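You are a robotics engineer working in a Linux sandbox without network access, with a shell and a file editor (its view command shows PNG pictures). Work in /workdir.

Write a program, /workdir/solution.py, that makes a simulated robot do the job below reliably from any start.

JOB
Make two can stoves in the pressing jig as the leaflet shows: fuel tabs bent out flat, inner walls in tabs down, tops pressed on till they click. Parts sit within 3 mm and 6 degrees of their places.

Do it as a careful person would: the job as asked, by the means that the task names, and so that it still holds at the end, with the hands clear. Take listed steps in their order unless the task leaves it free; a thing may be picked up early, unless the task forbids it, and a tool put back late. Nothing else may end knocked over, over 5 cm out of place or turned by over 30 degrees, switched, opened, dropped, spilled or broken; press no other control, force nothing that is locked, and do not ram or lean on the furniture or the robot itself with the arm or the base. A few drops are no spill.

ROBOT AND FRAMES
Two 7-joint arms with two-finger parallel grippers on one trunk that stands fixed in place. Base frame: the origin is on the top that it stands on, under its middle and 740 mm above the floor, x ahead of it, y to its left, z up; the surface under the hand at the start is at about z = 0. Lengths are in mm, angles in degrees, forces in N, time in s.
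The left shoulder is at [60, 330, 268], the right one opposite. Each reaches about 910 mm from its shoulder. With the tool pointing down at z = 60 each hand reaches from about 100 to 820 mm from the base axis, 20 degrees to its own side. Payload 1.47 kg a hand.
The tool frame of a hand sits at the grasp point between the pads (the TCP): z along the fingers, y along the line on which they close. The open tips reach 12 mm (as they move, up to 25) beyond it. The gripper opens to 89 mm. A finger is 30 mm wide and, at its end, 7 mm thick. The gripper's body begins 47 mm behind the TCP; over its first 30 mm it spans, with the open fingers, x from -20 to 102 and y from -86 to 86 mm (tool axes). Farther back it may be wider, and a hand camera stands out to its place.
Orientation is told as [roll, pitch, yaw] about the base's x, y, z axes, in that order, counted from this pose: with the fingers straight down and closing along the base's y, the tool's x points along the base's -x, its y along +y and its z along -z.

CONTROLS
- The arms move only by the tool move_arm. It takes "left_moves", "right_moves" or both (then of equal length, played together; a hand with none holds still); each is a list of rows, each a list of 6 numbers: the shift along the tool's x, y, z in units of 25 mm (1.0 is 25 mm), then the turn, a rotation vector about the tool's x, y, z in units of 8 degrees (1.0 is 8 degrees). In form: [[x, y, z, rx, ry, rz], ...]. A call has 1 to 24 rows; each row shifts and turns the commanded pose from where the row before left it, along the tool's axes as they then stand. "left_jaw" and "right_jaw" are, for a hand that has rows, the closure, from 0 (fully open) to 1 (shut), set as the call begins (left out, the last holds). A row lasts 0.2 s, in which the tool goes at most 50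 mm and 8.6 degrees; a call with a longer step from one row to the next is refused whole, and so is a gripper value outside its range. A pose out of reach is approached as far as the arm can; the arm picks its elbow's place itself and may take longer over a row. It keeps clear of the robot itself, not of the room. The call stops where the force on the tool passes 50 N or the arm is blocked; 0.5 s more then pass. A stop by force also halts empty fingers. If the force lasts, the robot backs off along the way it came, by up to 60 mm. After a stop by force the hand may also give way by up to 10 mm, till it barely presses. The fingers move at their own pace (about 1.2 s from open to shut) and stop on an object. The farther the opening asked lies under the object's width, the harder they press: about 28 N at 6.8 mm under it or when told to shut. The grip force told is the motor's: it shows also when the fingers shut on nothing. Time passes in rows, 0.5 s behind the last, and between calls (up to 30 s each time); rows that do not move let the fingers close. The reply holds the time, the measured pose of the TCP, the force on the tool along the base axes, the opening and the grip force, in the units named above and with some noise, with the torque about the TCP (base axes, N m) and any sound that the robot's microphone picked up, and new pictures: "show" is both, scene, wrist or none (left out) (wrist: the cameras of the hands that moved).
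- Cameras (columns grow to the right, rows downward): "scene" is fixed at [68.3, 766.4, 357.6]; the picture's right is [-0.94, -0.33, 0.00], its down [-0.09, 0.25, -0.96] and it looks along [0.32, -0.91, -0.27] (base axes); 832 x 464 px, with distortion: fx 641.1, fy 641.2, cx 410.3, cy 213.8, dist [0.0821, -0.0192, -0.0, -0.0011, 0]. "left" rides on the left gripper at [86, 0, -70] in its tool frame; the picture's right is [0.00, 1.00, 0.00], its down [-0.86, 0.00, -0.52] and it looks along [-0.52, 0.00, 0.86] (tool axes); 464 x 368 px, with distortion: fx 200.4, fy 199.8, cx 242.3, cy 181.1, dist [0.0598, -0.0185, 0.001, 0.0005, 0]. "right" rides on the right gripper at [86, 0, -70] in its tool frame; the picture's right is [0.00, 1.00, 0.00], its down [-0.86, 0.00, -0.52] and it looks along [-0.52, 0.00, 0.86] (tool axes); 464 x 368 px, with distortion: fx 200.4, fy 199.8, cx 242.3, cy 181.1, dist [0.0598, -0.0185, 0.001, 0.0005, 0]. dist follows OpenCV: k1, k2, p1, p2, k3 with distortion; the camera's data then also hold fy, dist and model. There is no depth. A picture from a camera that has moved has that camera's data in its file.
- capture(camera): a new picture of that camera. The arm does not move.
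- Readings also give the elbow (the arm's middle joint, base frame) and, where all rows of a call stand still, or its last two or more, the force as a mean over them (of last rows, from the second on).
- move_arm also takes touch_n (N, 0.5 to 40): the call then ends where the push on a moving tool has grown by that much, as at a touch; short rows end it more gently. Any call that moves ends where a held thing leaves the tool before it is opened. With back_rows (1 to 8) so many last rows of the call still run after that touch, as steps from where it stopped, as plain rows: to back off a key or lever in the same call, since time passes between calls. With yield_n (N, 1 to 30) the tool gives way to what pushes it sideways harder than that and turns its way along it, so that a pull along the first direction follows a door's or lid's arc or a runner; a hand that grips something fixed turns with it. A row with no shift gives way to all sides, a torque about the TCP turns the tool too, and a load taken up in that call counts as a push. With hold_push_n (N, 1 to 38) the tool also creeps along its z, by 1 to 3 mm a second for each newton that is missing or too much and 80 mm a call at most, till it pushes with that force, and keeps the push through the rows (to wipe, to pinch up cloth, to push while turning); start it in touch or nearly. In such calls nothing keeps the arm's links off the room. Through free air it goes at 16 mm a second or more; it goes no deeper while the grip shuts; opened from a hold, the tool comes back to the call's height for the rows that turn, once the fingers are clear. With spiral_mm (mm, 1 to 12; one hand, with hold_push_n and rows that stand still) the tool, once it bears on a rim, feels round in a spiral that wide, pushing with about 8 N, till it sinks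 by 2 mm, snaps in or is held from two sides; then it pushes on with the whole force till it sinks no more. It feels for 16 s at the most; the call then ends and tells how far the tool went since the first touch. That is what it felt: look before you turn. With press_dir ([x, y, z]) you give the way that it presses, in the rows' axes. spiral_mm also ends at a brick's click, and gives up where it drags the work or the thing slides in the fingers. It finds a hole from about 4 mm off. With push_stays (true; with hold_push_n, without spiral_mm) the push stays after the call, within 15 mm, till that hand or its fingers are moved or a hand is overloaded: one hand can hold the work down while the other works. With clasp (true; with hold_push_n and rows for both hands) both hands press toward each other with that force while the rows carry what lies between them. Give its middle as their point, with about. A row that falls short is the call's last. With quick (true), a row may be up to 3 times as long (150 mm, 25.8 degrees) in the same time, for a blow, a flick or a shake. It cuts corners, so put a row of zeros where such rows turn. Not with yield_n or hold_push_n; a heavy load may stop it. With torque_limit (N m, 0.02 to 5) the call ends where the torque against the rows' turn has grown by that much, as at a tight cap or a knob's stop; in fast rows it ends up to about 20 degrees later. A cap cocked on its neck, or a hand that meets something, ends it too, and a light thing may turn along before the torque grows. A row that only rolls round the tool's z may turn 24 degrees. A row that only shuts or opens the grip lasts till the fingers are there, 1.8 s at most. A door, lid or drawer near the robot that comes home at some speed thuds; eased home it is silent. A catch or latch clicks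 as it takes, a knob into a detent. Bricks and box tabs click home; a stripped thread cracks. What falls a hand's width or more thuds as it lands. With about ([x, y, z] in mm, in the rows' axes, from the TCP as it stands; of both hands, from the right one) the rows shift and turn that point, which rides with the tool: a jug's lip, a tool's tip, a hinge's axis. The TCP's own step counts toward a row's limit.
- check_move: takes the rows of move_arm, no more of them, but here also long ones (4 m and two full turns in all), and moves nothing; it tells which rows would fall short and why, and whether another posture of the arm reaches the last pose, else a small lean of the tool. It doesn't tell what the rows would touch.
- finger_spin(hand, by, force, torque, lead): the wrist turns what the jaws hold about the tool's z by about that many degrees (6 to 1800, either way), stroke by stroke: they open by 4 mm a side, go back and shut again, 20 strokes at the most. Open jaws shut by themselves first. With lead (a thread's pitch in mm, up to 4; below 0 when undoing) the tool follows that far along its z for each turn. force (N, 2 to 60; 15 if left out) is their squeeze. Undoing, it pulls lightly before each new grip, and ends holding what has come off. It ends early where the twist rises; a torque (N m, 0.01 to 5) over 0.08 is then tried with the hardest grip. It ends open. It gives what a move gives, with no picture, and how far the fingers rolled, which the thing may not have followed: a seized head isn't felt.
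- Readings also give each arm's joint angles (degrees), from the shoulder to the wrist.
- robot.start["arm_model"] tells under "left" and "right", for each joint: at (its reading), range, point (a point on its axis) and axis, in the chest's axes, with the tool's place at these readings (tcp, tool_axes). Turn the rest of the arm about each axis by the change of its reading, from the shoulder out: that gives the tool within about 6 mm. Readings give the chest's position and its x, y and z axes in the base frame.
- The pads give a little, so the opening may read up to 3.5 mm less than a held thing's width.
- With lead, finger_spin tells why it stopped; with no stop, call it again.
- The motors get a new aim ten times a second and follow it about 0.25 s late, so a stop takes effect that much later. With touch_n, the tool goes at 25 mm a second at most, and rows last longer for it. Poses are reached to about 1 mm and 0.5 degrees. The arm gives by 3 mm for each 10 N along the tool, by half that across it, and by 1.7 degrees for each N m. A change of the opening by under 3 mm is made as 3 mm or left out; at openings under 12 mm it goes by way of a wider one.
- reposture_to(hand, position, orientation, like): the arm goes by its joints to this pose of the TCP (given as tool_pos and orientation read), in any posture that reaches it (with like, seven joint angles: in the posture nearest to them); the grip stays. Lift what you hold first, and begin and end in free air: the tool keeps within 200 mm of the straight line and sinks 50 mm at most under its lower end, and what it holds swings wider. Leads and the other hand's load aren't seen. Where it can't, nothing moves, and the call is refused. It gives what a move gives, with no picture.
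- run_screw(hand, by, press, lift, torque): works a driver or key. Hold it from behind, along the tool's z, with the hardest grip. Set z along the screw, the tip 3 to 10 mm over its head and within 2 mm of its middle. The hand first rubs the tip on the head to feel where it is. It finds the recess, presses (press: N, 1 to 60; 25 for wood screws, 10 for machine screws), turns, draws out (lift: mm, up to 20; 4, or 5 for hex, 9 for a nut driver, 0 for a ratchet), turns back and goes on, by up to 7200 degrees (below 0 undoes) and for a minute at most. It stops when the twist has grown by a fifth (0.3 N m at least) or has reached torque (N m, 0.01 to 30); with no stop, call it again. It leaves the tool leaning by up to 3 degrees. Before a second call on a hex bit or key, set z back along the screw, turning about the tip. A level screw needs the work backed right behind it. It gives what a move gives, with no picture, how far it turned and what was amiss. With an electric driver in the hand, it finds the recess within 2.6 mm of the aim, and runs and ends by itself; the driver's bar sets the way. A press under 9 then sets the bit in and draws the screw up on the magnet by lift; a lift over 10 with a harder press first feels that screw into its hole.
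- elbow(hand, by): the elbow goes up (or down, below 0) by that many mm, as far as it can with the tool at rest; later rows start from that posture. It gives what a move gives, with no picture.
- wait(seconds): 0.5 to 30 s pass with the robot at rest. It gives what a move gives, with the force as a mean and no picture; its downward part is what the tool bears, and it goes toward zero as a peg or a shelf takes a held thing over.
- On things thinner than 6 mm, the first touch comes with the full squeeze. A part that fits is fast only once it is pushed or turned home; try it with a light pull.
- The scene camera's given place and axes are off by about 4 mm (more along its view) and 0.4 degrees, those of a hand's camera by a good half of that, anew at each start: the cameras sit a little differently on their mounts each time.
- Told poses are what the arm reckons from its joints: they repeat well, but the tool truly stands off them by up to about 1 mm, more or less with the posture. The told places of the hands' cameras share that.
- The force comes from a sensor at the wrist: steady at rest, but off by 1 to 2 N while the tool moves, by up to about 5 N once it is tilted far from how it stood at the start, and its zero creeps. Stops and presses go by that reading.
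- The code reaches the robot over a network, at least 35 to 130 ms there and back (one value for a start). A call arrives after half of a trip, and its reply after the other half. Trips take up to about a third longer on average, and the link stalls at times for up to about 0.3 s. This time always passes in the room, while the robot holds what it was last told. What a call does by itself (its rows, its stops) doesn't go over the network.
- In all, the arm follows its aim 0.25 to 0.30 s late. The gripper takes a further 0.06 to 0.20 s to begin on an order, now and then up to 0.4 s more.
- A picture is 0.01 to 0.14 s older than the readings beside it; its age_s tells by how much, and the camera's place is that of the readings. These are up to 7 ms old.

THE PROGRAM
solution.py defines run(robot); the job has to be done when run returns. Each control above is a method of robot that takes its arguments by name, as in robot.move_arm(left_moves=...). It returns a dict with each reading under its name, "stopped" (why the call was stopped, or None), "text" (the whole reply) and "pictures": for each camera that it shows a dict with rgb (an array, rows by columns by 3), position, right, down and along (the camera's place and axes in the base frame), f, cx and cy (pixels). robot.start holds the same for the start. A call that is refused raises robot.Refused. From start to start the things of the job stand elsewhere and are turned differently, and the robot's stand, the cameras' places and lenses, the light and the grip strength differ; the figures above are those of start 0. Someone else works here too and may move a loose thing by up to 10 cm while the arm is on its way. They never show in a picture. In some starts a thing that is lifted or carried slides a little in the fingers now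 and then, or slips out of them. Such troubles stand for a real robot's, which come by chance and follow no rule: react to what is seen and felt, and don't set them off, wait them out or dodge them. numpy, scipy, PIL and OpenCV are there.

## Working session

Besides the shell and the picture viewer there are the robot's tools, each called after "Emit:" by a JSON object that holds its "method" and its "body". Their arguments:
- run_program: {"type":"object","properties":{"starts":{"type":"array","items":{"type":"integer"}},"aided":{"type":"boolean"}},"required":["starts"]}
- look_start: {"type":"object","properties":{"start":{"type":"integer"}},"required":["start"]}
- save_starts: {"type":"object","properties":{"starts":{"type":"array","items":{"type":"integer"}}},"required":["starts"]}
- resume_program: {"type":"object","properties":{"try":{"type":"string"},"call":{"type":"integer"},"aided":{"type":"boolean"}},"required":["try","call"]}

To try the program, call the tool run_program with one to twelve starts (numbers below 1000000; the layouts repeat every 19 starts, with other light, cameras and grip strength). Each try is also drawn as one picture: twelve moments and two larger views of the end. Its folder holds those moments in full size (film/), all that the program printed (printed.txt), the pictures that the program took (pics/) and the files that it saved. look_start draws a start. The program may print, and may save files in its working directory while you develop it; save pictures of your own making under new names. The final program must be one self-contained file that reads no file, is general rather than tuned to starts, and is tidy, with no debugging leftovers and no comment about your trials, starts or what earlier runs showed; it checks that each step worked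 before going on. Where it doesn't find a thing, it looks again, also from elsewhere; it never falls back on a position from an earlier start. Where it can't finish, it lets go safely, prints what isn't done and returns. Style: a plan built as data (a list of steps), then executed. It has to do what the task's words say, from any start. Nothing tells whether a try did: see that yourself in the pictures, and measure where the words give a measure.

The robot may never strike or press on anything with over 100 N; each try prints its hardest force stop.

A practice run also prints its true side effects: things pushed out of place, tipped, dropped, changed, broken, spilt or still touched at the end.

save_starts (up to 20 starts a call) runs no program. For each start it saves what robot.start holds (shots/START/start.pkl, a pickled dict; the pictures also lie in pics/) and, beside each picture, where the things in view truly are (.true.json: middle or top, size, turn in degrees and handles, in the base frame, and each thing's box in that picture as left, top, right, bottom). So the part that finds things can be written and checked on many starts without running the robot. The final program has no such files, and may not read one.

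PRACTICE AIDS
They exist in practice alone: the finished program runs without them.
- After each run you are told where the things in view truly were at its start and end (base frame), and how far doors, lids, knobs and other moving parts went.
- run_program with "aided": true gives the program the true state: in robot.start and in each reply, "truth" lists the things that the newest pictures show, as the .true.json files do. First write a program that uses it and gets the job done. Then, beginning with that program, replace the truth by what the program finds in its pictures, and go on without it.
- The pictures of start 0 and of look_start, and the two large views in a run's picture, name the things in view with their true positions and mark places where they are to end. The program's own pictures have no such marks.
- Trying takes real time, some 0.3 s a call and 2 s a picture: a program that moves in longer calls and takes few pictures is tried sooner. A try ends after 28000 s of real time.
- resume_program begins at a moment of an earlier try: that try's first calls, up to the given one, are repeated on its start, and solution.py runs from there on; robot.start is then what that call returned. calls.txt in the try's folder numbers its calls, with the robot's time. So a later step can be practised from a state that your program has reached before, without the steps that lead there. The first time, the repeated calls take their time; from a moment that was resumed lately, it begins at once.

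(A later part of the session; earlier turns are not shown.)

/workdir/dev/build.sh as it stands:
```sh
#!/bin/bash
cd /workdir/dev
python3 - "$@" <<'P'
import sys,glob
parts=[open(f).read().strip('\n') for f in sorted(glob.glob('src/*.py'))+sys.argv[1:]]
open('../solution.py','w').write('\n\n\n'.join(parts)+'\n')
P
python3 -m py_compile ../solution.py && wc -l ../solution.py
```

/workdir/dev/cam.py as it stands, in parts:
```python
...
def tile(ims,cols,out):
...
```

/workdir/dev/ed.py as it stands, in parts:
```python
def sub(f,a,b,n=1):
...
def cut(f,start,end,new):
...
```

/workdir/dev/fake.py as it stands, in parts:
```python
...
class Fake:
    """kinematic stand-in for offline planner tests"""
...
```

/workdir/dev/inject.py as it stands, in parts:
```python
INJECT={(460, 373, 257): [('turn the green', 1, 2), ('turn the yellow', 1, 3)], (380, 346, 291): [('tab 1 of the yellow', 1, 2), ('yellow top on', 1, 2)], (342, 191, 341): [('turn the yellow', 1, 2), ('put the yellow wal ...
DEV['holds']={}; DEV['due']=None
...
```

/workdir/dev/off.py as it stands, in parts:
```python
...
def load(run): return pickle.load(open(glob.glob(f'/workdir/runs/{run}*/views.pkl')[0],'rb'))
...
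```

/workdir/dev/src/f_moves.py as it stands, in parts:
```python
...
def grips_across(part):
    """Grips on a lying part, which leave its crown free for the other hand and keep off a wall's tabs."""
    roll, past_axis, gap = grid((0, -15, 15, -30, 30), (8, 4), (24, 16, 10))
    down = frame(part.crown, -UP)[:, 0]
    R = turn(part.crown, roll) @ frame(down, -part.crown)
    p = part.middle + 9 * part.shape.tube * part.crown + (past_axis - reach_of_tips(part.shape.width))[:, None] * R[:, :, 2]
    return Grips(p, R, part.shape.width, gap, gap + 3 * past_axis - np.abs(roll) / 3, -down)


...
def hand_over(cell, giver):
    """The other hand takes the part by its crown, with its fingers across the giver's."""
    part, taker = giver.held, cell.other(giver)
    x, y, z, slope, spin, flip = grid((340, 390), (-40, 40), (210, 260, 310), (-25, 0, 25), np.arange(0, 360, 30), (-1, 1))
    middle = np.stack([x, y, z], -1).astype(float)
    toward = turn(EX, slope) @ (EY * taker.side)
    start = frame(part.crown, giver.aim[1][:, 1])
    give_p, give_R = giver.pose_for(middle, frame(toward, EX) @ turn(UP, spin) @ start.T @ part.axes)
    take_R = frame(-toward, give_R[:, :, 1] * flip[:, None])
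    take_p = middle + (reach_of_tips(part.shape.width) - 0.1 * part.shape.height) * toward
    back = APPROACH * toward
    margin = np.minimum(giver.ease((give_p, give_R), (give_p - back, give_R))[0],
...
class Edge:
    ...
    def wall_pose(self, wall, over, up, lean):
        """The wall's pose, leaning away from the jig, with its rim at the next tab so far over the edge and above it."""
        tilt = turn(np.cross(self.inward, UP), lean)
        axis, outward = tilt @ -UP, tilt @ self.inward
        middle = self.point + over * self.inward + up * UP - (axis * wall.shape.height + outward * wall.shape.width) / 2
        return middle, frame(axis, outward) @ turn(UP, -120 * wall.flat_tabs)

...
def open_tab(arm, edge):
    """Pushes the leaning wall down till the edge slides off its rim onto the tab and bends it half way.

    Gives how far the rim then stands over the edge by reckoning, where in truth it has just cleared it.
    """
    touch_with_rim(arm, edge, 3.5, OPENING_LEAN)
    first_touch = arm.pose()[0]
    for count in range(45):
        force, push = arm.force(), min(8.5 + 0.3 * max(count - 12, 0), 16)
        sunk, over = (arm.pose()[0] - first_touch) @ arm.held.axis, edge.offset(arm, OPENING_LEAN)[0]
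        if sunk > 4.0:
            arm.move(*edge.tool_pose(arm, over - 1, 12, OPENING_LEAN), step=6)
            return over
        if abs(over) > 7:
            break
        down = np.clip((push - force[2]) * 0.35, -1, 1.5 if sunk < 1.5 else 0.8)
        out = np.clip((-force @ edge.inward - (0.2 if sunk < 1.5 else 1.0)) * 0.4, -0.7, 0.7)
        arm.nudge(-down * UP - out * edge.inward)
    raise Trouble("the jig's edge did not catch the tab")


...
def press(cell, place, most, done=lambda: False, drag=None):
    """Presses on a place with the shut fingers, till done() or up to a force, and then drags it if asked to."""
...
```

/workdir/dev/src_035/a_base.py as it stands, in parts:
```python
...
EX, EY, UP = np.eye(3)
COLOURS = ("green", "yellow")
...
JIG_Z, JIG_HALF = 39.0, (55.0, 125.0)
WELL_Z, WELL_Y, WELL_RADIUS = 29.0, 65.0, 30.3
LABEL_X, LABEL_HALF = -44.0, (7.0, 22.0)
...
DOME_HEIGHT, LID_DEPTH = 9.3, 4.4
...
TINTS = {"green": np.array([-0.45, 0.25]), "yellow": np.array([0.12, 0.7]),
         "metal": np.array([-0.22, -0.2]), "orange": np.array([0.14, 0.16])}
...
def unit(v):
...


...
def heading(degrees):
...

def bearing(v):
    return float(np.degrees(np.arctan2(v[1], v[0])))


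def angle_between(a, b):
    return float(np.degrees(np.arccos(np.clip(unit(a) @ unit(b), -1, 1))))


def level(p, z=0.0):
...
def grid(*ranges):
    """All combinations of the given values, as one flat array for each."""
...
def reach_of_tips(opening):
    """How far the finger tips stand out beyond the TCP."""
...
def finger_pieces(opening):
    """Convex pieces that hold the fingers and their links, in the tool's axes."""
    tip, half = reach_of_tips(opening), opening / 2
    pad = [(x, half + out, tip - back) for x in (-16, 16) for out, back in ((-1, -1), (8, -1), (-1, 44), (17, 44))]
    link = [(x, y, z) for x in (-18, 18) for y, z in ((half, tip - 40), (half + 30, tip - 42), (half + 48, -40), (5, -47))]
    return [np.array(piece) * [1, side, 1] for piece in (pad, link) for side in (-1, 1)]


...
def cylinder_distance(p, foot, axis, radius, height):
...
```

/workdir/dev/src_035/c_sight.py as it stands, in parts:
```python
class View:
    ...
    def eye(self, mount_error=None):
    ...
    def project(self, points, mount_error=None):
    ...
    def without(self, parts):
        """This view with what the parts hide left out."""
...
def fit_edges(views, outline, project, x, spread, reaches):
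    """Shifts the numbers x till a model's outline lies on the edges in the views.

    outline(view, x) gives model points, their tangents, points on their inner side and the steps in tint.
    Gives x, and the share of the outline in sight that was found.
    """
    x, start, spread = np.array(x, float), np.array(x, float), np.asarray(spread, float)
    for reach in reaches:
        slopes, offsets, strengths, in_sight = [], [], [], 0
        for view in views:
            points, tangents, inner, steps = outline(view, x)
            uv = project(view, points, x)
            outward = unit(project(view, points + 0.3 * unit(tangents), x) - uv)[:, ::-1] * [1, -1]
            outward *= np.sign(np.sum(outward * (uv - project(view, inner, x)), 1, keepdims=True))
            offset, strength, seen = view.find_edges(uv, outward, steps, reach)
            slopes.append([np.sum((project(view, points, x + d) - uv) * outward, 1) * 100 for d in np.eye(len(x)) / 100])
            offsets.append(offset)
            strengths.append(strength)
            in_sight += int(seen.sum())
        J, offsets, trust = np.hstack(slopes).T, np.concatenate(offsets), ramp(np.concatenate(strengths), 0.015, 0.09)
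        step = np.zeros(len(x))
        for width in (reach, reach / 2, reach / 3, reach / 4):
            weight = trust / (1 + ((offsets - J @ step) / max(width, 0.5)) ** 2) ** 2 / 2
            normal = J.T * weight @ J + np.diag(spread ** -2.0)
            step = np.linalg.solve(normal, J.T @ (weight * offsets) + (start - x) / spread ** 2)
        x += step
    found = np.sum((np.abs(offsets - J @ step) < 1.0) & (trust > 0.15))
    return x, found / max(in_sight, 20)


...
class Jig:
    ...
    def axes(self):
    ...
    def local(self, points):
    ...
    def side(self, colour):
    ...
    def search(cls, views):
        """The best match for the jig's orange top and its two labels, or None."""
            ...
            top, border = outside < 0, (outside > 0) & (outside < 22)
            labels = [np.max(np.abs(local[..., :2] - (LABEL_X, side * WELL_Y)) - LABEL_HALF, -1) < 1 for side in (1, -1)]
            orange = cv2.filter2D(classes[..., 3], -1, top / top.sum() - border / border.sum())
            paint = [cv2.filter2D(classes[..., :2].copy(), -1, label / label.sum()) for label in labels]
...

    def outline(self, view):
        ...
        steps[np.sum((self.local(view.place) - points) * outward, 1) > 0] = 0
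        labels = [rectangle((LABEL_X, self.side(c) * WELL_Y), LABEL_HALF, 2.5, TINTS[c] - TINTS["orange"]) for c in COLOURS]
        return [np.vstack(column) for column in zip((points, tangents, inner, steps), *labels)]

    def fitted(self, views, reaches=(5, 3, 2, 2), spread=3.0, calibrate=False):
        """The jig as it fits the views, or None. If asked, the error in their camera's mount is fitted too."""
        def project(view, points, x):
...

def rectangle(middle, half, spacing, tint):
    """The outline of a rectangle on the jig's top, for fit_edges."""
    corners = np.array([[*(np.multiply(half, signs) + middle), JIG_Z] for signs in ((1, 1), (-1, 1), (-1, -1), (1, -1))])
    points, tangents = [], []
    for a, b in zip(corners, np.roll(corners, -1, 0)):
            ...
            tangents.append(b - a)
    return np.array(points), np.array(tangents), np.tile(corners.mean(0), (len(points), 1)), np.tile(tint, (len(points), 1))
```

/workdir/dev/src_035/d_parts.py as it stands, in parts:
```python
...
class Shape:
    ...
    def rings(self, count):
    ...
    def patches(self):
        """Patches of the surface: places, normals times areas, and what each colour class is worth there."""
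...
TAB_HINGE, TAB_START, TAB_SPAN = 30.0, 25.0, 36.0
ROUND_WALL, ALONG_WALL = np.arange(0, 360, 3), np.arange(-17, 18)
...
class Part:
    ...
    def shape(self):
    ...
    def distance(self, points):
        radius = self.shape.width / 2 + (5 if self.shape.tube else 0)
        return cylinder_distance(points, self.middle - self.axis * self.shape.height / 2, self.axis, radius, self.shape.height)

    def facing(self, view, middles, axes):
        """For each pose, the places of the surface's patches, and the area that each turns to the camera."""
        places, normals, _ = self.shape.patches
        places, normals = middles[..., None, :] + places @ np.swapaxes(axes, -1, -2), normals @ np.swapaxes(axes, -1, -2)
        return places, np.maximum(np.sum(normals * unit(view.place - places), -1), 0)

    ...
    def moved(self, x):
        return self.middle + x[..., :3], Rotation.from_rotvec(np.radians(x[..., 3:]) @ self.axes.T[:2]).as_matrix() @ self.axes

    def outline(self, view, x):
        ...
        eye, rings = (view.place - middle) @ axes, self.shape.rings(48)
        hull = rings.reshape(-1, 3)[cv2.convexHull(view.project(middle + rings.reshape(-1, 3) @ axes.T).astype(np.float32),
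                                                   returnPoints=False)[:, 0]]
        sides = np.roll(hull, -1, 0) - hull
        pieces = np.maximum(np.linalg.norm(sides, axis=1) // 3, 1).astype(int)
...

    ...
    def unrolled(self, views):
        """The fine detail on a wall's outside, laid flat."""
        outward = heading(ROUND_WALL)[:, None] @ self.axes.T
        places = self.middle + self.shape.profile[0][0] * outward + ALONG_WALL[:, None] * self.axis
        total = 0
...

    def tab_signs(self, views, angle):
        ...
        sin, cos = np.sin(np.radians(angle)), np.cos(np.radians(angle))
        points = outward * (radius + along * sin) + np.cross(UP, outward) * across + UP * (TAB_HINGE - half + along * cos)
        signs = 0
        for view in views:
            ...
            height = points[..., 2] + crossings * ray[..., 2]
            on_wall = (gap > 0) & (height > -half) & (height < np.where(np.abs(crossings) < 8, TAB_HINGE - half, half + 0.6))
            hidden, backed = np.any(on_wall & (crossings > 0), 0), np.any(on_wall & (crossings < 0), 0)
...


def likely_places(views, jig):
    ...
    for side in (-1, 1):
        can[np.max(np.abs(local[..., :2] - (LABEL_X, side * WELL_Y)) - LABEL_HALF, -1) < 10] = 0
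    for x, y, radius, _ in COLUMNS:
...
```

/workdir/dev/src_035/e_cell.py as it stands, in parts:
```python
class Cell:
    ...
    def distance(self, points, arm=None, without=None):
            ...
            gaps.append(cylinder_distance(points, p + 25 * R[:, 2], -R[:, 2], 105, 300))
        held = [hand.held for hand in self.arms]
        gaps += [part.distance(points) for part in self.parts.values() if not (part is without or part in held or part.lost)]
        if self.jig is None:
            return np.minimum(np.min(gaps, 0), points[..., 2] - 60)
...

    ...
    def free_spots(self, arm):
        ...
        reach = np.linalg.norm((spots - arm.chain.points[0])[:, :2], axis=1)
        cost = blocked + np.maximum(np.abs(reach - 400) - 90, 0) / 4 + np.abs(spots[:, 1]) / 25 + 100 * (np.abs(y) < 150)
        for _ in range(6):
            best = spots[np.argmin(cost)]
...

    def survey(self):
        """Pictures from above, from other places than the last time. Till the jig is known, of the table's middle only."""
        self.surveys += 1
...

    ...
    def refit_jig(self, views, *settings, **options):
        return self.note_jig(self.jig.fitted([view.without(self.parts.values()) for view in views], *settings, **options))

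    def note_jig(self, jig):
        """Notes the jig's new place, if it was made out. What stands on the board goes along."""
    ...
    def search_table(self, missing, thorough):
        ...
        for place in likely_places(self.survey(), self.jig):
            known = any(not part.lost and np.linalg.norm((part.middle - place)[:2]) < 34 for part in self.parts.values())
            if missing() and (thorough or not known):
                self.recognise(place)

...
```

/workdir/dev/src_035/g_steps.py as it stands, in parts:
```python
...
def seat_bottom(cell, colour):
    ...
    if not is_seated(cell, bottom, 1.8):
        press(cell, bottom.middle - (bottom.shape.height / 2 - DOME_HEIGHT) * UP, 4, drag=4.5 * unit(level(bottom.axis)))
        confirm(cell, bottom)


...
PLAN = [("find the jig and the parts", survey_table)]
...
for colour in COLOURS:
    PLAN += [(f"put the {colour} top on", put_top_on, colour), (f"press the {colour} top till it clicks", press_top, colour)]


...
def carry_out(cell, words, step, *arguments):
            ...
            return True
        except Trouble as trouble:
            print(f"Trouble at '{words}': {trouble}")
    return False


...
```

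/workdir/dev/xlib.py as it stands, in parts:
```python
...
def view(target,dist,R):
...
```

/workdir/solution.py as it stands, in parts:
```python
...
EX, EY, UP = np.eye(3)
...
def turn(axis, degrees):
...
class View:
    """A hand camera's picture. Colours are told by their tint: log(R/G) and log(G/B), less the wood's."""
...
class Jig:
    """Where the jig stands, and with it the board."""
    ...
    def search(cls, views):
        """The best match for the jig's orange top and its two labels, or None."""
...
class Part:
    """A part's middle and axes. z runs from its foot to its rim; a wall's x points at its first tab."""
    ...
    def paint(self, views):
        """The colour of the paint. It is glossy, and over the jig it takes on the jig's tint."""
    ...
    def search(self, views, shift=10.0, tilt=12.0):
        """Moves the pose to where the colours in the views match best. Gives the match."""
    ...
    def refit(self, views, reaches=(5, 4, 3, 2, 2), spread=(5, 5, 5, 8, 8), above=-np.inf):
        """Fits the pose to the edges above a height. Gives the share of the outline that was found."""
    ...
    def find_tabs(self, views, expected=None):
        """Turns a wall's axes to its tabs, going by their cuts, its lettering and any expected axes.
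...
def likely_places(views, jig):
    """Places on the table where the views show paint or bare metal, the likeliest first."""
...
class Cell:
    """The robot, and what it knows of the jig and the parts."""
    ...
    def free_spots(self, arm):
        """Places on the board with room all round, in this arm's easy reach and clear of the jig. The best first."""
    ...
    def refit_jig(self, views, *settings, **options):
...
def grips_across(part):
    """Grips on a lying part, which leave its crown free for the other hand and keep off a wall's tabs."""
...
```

```bash
cd /workdir/dev; python3 - <<'E'
from ed import sub,cut
A,B,C,D,E_,F,G=['src/'+n for n in ('a_base.py','b_arm.py','c_sight.py','d_parts.py','e_cell.py','f_moves.py','g_steps.py')]
sub(A,"WELL_Z, WELL_Y, WELL_RADIUS = 29.0, 65.0, 30.3","WELL_Z, WELL_Y = 29.0, 65.0")
cut(A,"def bearing(v):","def angle_between","")
sub('hooks.py',"NAME={","def bearing(v): return float(np.degrees(np.arctan2(v[1], v[0])))\nNAME={")
sub(A,"    link = [(x, y, z) for x in (-18, 18) for y, z in","    link = [(x, y, z) for x in (-18, 18)\n            for y, z in")
sub(C,"""            slopes.append([np.sum((project(view, points, x + d) - uv) * outward, 1) * 100 for d in np.eye(len(x)) / 100])
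""","""            shifts = [project(view, points, x + d) - uv for d in np.eye(len(x)) / 100]
            slopes.append([np.sum(shift * outward, 1) * 100 for shift in shifts])
""")
sub(C,"""            labels = [np.max(np.abs(local[..., :2] - (LABEL_X, side * WELL_Y)) - LABEL_HALF, -1) < 1 for side in (1, -1)]
""","""            labels = [off_label(local, side) < 1 for side in (1, -1)]
""")
sub(C,"""        labels = [rectangle((LABEL_X, self.side(c) * WELL_Y), LABEL_HALF, 2.5, TINTS[c] - TINTS["orange"]) for c in COLOURS]
""","""        labels = [rectangle((LABEL_X, self.side(colour) * WELL_Y), LABEL_HALF, 2.5, TINTS[colour] - TINTS["orange"])
                  for colour in COLOURS]
""")
sub(C,"""def rectangle(middle""",'''def off_label(local, side):
    """How far points in the jig's axes lie outside one of its labels."""
    return np.max(np.abs(local[..., :2] - (LABEL_X, side * WELL_Y)) - LABEL_HALF, -1)


def rectangle(middle''')
sub(D,"can[np.max(np.abs(local[..., :2] - (LABEL_X, side * WELL_Y)) - LABEL_HALF, -1) < 10] = 0","can[off_label(local, side) < 10] = 0")
sub(C,"""    corners = np.array([[*(np.multiply(half, signs) + middle), JIG_Z] for signs in ((1, 1), (-1, 1), (-1, -1), (1, -1))])
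""","""    signs = np.array([(1, 1), (-1, 1), (-1, -1), (1, -1)])
    corners = np.array([level(corner, JIG_Z) for corner in signs * half + middle])
""")
sub(C,"""    return np.array(points), np.array(tangents), np.tile(corners.mean(0), (len(points), 1)), np.tile(tint, (len(points), 1))""",
"""    inner, steps = (np.tile(row, (len(points), 1)) for row in (corners.mean(0), tint))
    return np.array(points), np.array(tangents), inner, steps""")
sub(D,"""        return cylinder_distance(points, self.middle - self.axis * self.shape.height / 2, self.axis, radius, self.shape.height)""",
"""        foot = self.middle - self.axis * self.shape.height / 2
        return cylinder_distance(points, foot, self.axis, radius, self.shape.height)""")
sub(D,"""        places, normals, _ = self.shape.patches
        places, normals = middles[..., None, :] + places @ np.swapaxes(axes, -1, -2), normals @ np.swapaxes(axes, -1, -2)
""","""        places, normals = (vectors @ np.swapaxes(axes, -1, -2) for vectors in self.shape.patches[:2])
        places = middles[..., None, :] + places
""")
sub(D,"""        return self.middle + x[..., :3], Rotation.from_rotvec(np.radians(x[..., 3:]) @ self.axes.T[:2]).as_matrix() @ self.axes""",
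"""        tilt = Rotation.from_rotvec(np.radians(x[..., 3:]) @ self.axes.T[:2]).as_matrix()
        return self.middle + x[..., :3], tilt @ self.axes""")
cut(D,"        hull = rings.reshape(-1, 3)[cv2","        sides = np.roll(hull","""        corners = rings.reshape(-1, 3)
        pictured = view.project(middle + corners @ axes.T).astype(np.float32)
        hull = corners[cv2.convexHull(pictured, returnPoints=False)[:, 0]]
""")
sub(D,"""        points = outward * (radius + along * sin) + np.cross(UP, outward) * across + UP * (TAB_HINGE - half + along * cos)
""","""        points = outward * (radius + along * sin) + np.cross(UP, outward) * across + UP * (hinge + along * cos)
""")
sub(D,"""        outward = heading(ROUND_WALL)[:, None]
        across""","""        hinge, outward = TAB_HINGE - half, heading(ROUND_WALL)[:, None]
        across""")
sub(D,"np.where(np.abs(crossings) < 8, TAB_HINGE - half, half + 0.6)","np.where(np.abs(crossings) < 8, hinge, half + 0.6)")
sub(E_,"""        held = [hand.held for hand in self.arms]
        gaps += [part.distance(points) for part in self.parts.values() if not (part is without or part in held or part.lost)]
""","""        left_out = [without] + [hand.held for hand in self.arms]
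        gaps += [part.distance(points) for part in self.parts.values() if not (part in left_out or part.lost)]
""")
sub(E_,"""        cost = blocked + np.maximum(np.abs(reach - 400) - 90, 0) / 4 + np.abs(spots[:, 1]) / 25 + 100 * (np.abs(y) < 150)
""","""        awkward = np.maximum(np.abs(reach - 400) - 90, 0) / 4 + np.abs(spots[:, 1]) / 25
        cost = blocked + awkward + 100 * (np.abs(y) < 150)
""")
sub(E_,"Pictures from above, from other places than the last time. Till the jig is known, of the table's middle only.","Pictures from above, from other places than last time. Till the jig is known, of the middle only.")
sub(E_,"""        return self.note_jig(self.jig.fitted([view.without(self.parts.values()) for view in views], *settings, **options))""",
"""        views = [view.without(self.parts.values()) for view in views]
        return self.note_jig(self.jig.fitted(views, *settings, **options))""")
sub(E_,"""            known = any(not part.lost and np.linalg.norm((part.middle - place)[:2]) < 34 for part in self.parts.values())
""","""            known = any(np.linalg.norm((part.middle - place)[:2]) < 34 for part in self.parts.values() if not part.lost)
""")
sub(F,"""    p = part.middle + 9 * part.shape.tube * part.crown + (past_axis - reach_of_tips(part.shape.width))[:, None] * R[:, :, 2]
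""","""    on_axis = part.middle + 9 * part.shape.tube * part.crown
    p = on_axis + (past_axis - reach_of_tips(part.shape.width))[:, None] * R[:, :, 2]
""")
sub(F,"""grid((340, 390), (-40, 40), (210, 260, 310), (-25, 0, 25), np.arange(0, 360, 30), (-1, 1))""","""grid((340, 390), (-40, 40), (210, 260, 310), (-25, 0, 25), range(0, 360, 30), (-1, 1))""")
sub(F,"The wall's pose, leaning away from the jig, with its rim at the next tab so far over the edge and above it.","The wall's pose, leaning away from the jig, with its rim at the next tab so far over and above the edge.")
sub(F,"by reckoning, where in truth it has just cleared it.","by reckoning, when it has in fact just cleared it.")
sub(G,"""        press(cell, bottom.middle - (bottom.shape.height / 2 - DOME_HEIGHT) * UP, 4, drag=4.5 * unit(level(bottom.axis)))
""","""        dome = bottom.middle - (bottom.shape.height / 2 - DOME_HEIGHT) * UP
        press(cell, dome, 4, drag=4.5 * unit(level(bottom.axis)))
""")
sub(G,"""    PLAN += [(f"put the {colour} top on", put_top_on, colour), (f"press the {colour} top till it clicks", press_top, colour)]""",
"""    PLAN += [(f"put the {colour} top on", put_top_on, colour),
             (f"press the {colour} top till it clicks", press_top, colour)]""")
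sub(G,"        except Trouble as trouble:\n            print(f\"Trouble at","        except (Trouble, np.linalg.LinAlgError, cv2.error) as trouble:\n            print(f\"Trouble at")
E
awk 'length>120 {print FILENAME":"FNR": "$0}' src/*.py; cat off.py; ls ../runs | grep 035 | head -3
```

```text
"""offline: rebuild a Cell from a run's views.pkl"""
import sys; sys.path.insert(0,"/workdir/dev")
import glob,pickle,numpy as np,fake
np.set_printoptions(precision=1,suppress=True,linewidth=200)
for f in sorted(glob.glob('/workdir/dev/src/*.py')): exec(open(f).read())
def load(run): return pickle.load(open(glob.glob(f'/workdir/runs/{run}*/views.pkl')[0],'rb'))
def cell_at(v,start):
    c=Cell(fake.Fake(start%19,globals()))
    c.jig=Jig(*v['jig']); c.parts={k:Part(**d) for k,d in v['parts'].items()}
    return c
def view_of(v,c):
    a=c.arms[v['arm']=='right']; a.mount_error=v['mount']; a.wood_tint=v['wood']
    return View(dict(v['pic'],rgb=cv2.imdecode(v['jpg'],1)),a,v['pose'],v['opening'])
def overlay(v,view,parts,sc=4,box=None):
    im=cv2.resize(cv2.imdecode(v['jpg'],1),None,fx=sc,fy=sc,interpolation=cv2.INTER_CUBIC)
    for p,col in parts:
        pts=p.outline(view,np.zeros(5))[0]; uv=(view.project(p.middle+pts@p.axes.T)+.5)*sc
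        for u in uv: cv2.circle(im,(int(u[0]),int(u[1])),1,col,-1)
    u=((view.project(parts[0][0].middle)+.5)*sc).astype(int); h=box or 75*sc
    return cv2.getRectSubPix(im,(2*h,2*h),(float(u[0]),float(u[1])))
035_start0
035_start10
035_start13
```

```bash
cd /workdir/dev; cat > /tmp/eq.py <<'E'
import sys; sys.path.insert(0,"/workdir/dev")
import glob,pickle,numpy as np,fake
for f in sorted(glob.glob(f'/workdir/dev/{sys.argv[1]}/*.py')): exec(open(f).read())
vs=pickle.load(open('/workdir/runs/035_start33/views.pkl','rb'))
def cell_at(v):
    c=Cell(fake.Fake(33%19,globals())); c.jig=Jig(*v['jig']); c.parts={k:Part(**d) for k,d in v['parts'].items()}; return c
def view_of(v,c):
    a=c.arms[v['arm']=='right']; a.mount_error=v['mount']; a.wood_tint=v['wood']
    return View(dict(v['pic'],rgb=cv2.imdecode(v['jpg'],1)),a,v['pose'],v['opening'])
last=[v for v in vs if v['step'].startswith('turn the green')][0]
c=cell_at(last)
sv=[view_of(dict(v,mount=last['mount'],wood=[w for w in vs[20:] if w['arm']==v['arm']][0]['wood']),c) for v in vs[:6]]
j=Jig.search(sv); print(j); print(np.round(likely_places(sv,j),3).tolist())
print(j.fitted([view_of(v,c) for v in vs[6:10]],(12,8,5,3),10))
i=[k for k,v in enumerate(vs) if v is last][0]; views=[view_of(v,c) for v in vs[i:i+3]]
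w=c.parts['green','wall']; print(round(w.search(views,4,5),4),w.paint(views),w.refit(views)); w.find_tabs(views); print(w.middle.round(4),w.axes.round(4).tolist())
print(np.round(list(c.free_spots(c.arms[0])),3).tolist(), c.refit_jig(views))
g=grips_across(replace(w,axes=turn(EX,90))); print(g.p.sum().round(5))
E
python3 /tmp/eq.py src_035 > /tmp/a.txt; python3 /tmp/eq.py src > /tmp/b.txt; cmp /tmp/a.txt /tmp/b.txt && echo same; cut -c1-200 /tmp/b.txt; ./build.sh; cp -r src src_036; tail -30 ../solution.py
```

```text
same
Jig(middle=array([332., -52.,   0.]), yaw=0.0, green_side=1)
[[332.0, -344.0, 26.0], [348.0, 220.0, 26.0], [180.0, 152.0, 26.0], [372.0, -240.0, 26.0], [444.0, -28.0, 26.0], [208.0, -236.0, 26.0], [336.0, -396.0, 26.0]]
None
336.0035 green 0.7258687258687259
[165.3389 152.5641  22.3231] [[0.7358, -0.6358, -0.2329], [0.6536, 0.7568, -0.001], [0.1769, -0.1515, 0.9725]]
[[404.469, 145.729, 9.0], [234.47, 225.732, 9.0], [244.47, 275.731, 9.0], [354.469, 145.73, 9.0], [364.463, -254.27, 9.0], [224.462, -344.268, 9.0]] True
10972.60846
1753 ../solution.py
        arm.rise()
    for arm in cell.arms:
        if arm.held:
            set_down(cell, arm)


def carry_out(cell, words, step, *arguments):
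    """Tries a step a few times, after each trouble with freed hands. Tells whether it worked."""
    for attempt in range(ATTEMPTS):
        try:
            if attempt or any(arm.held for arm in cell.arms):
                free_hands(cell)
            if cell.jig_in_doubt and cell.parts:
                cell.find_jig()
            if cell.parts_in_doubt:
                cell.look_again()
            step(cell, *arguments)
            return True
        except (Trouble, np.linalg.LinAlgError, cv2.error) as trouble:
            print(f"Trouble at '{words}': {trouble}")
    return False


def run(robot):
    cell = Cell(robot)
    for index, entry in enumerate(PLAN):
        if not carry_out(cell, *entry):
            print("Not done:", "; ".join(words for words, *_ in PLAN[index:]))
            break
    carry_out(cell, "take the hands clear", park_hands)
```

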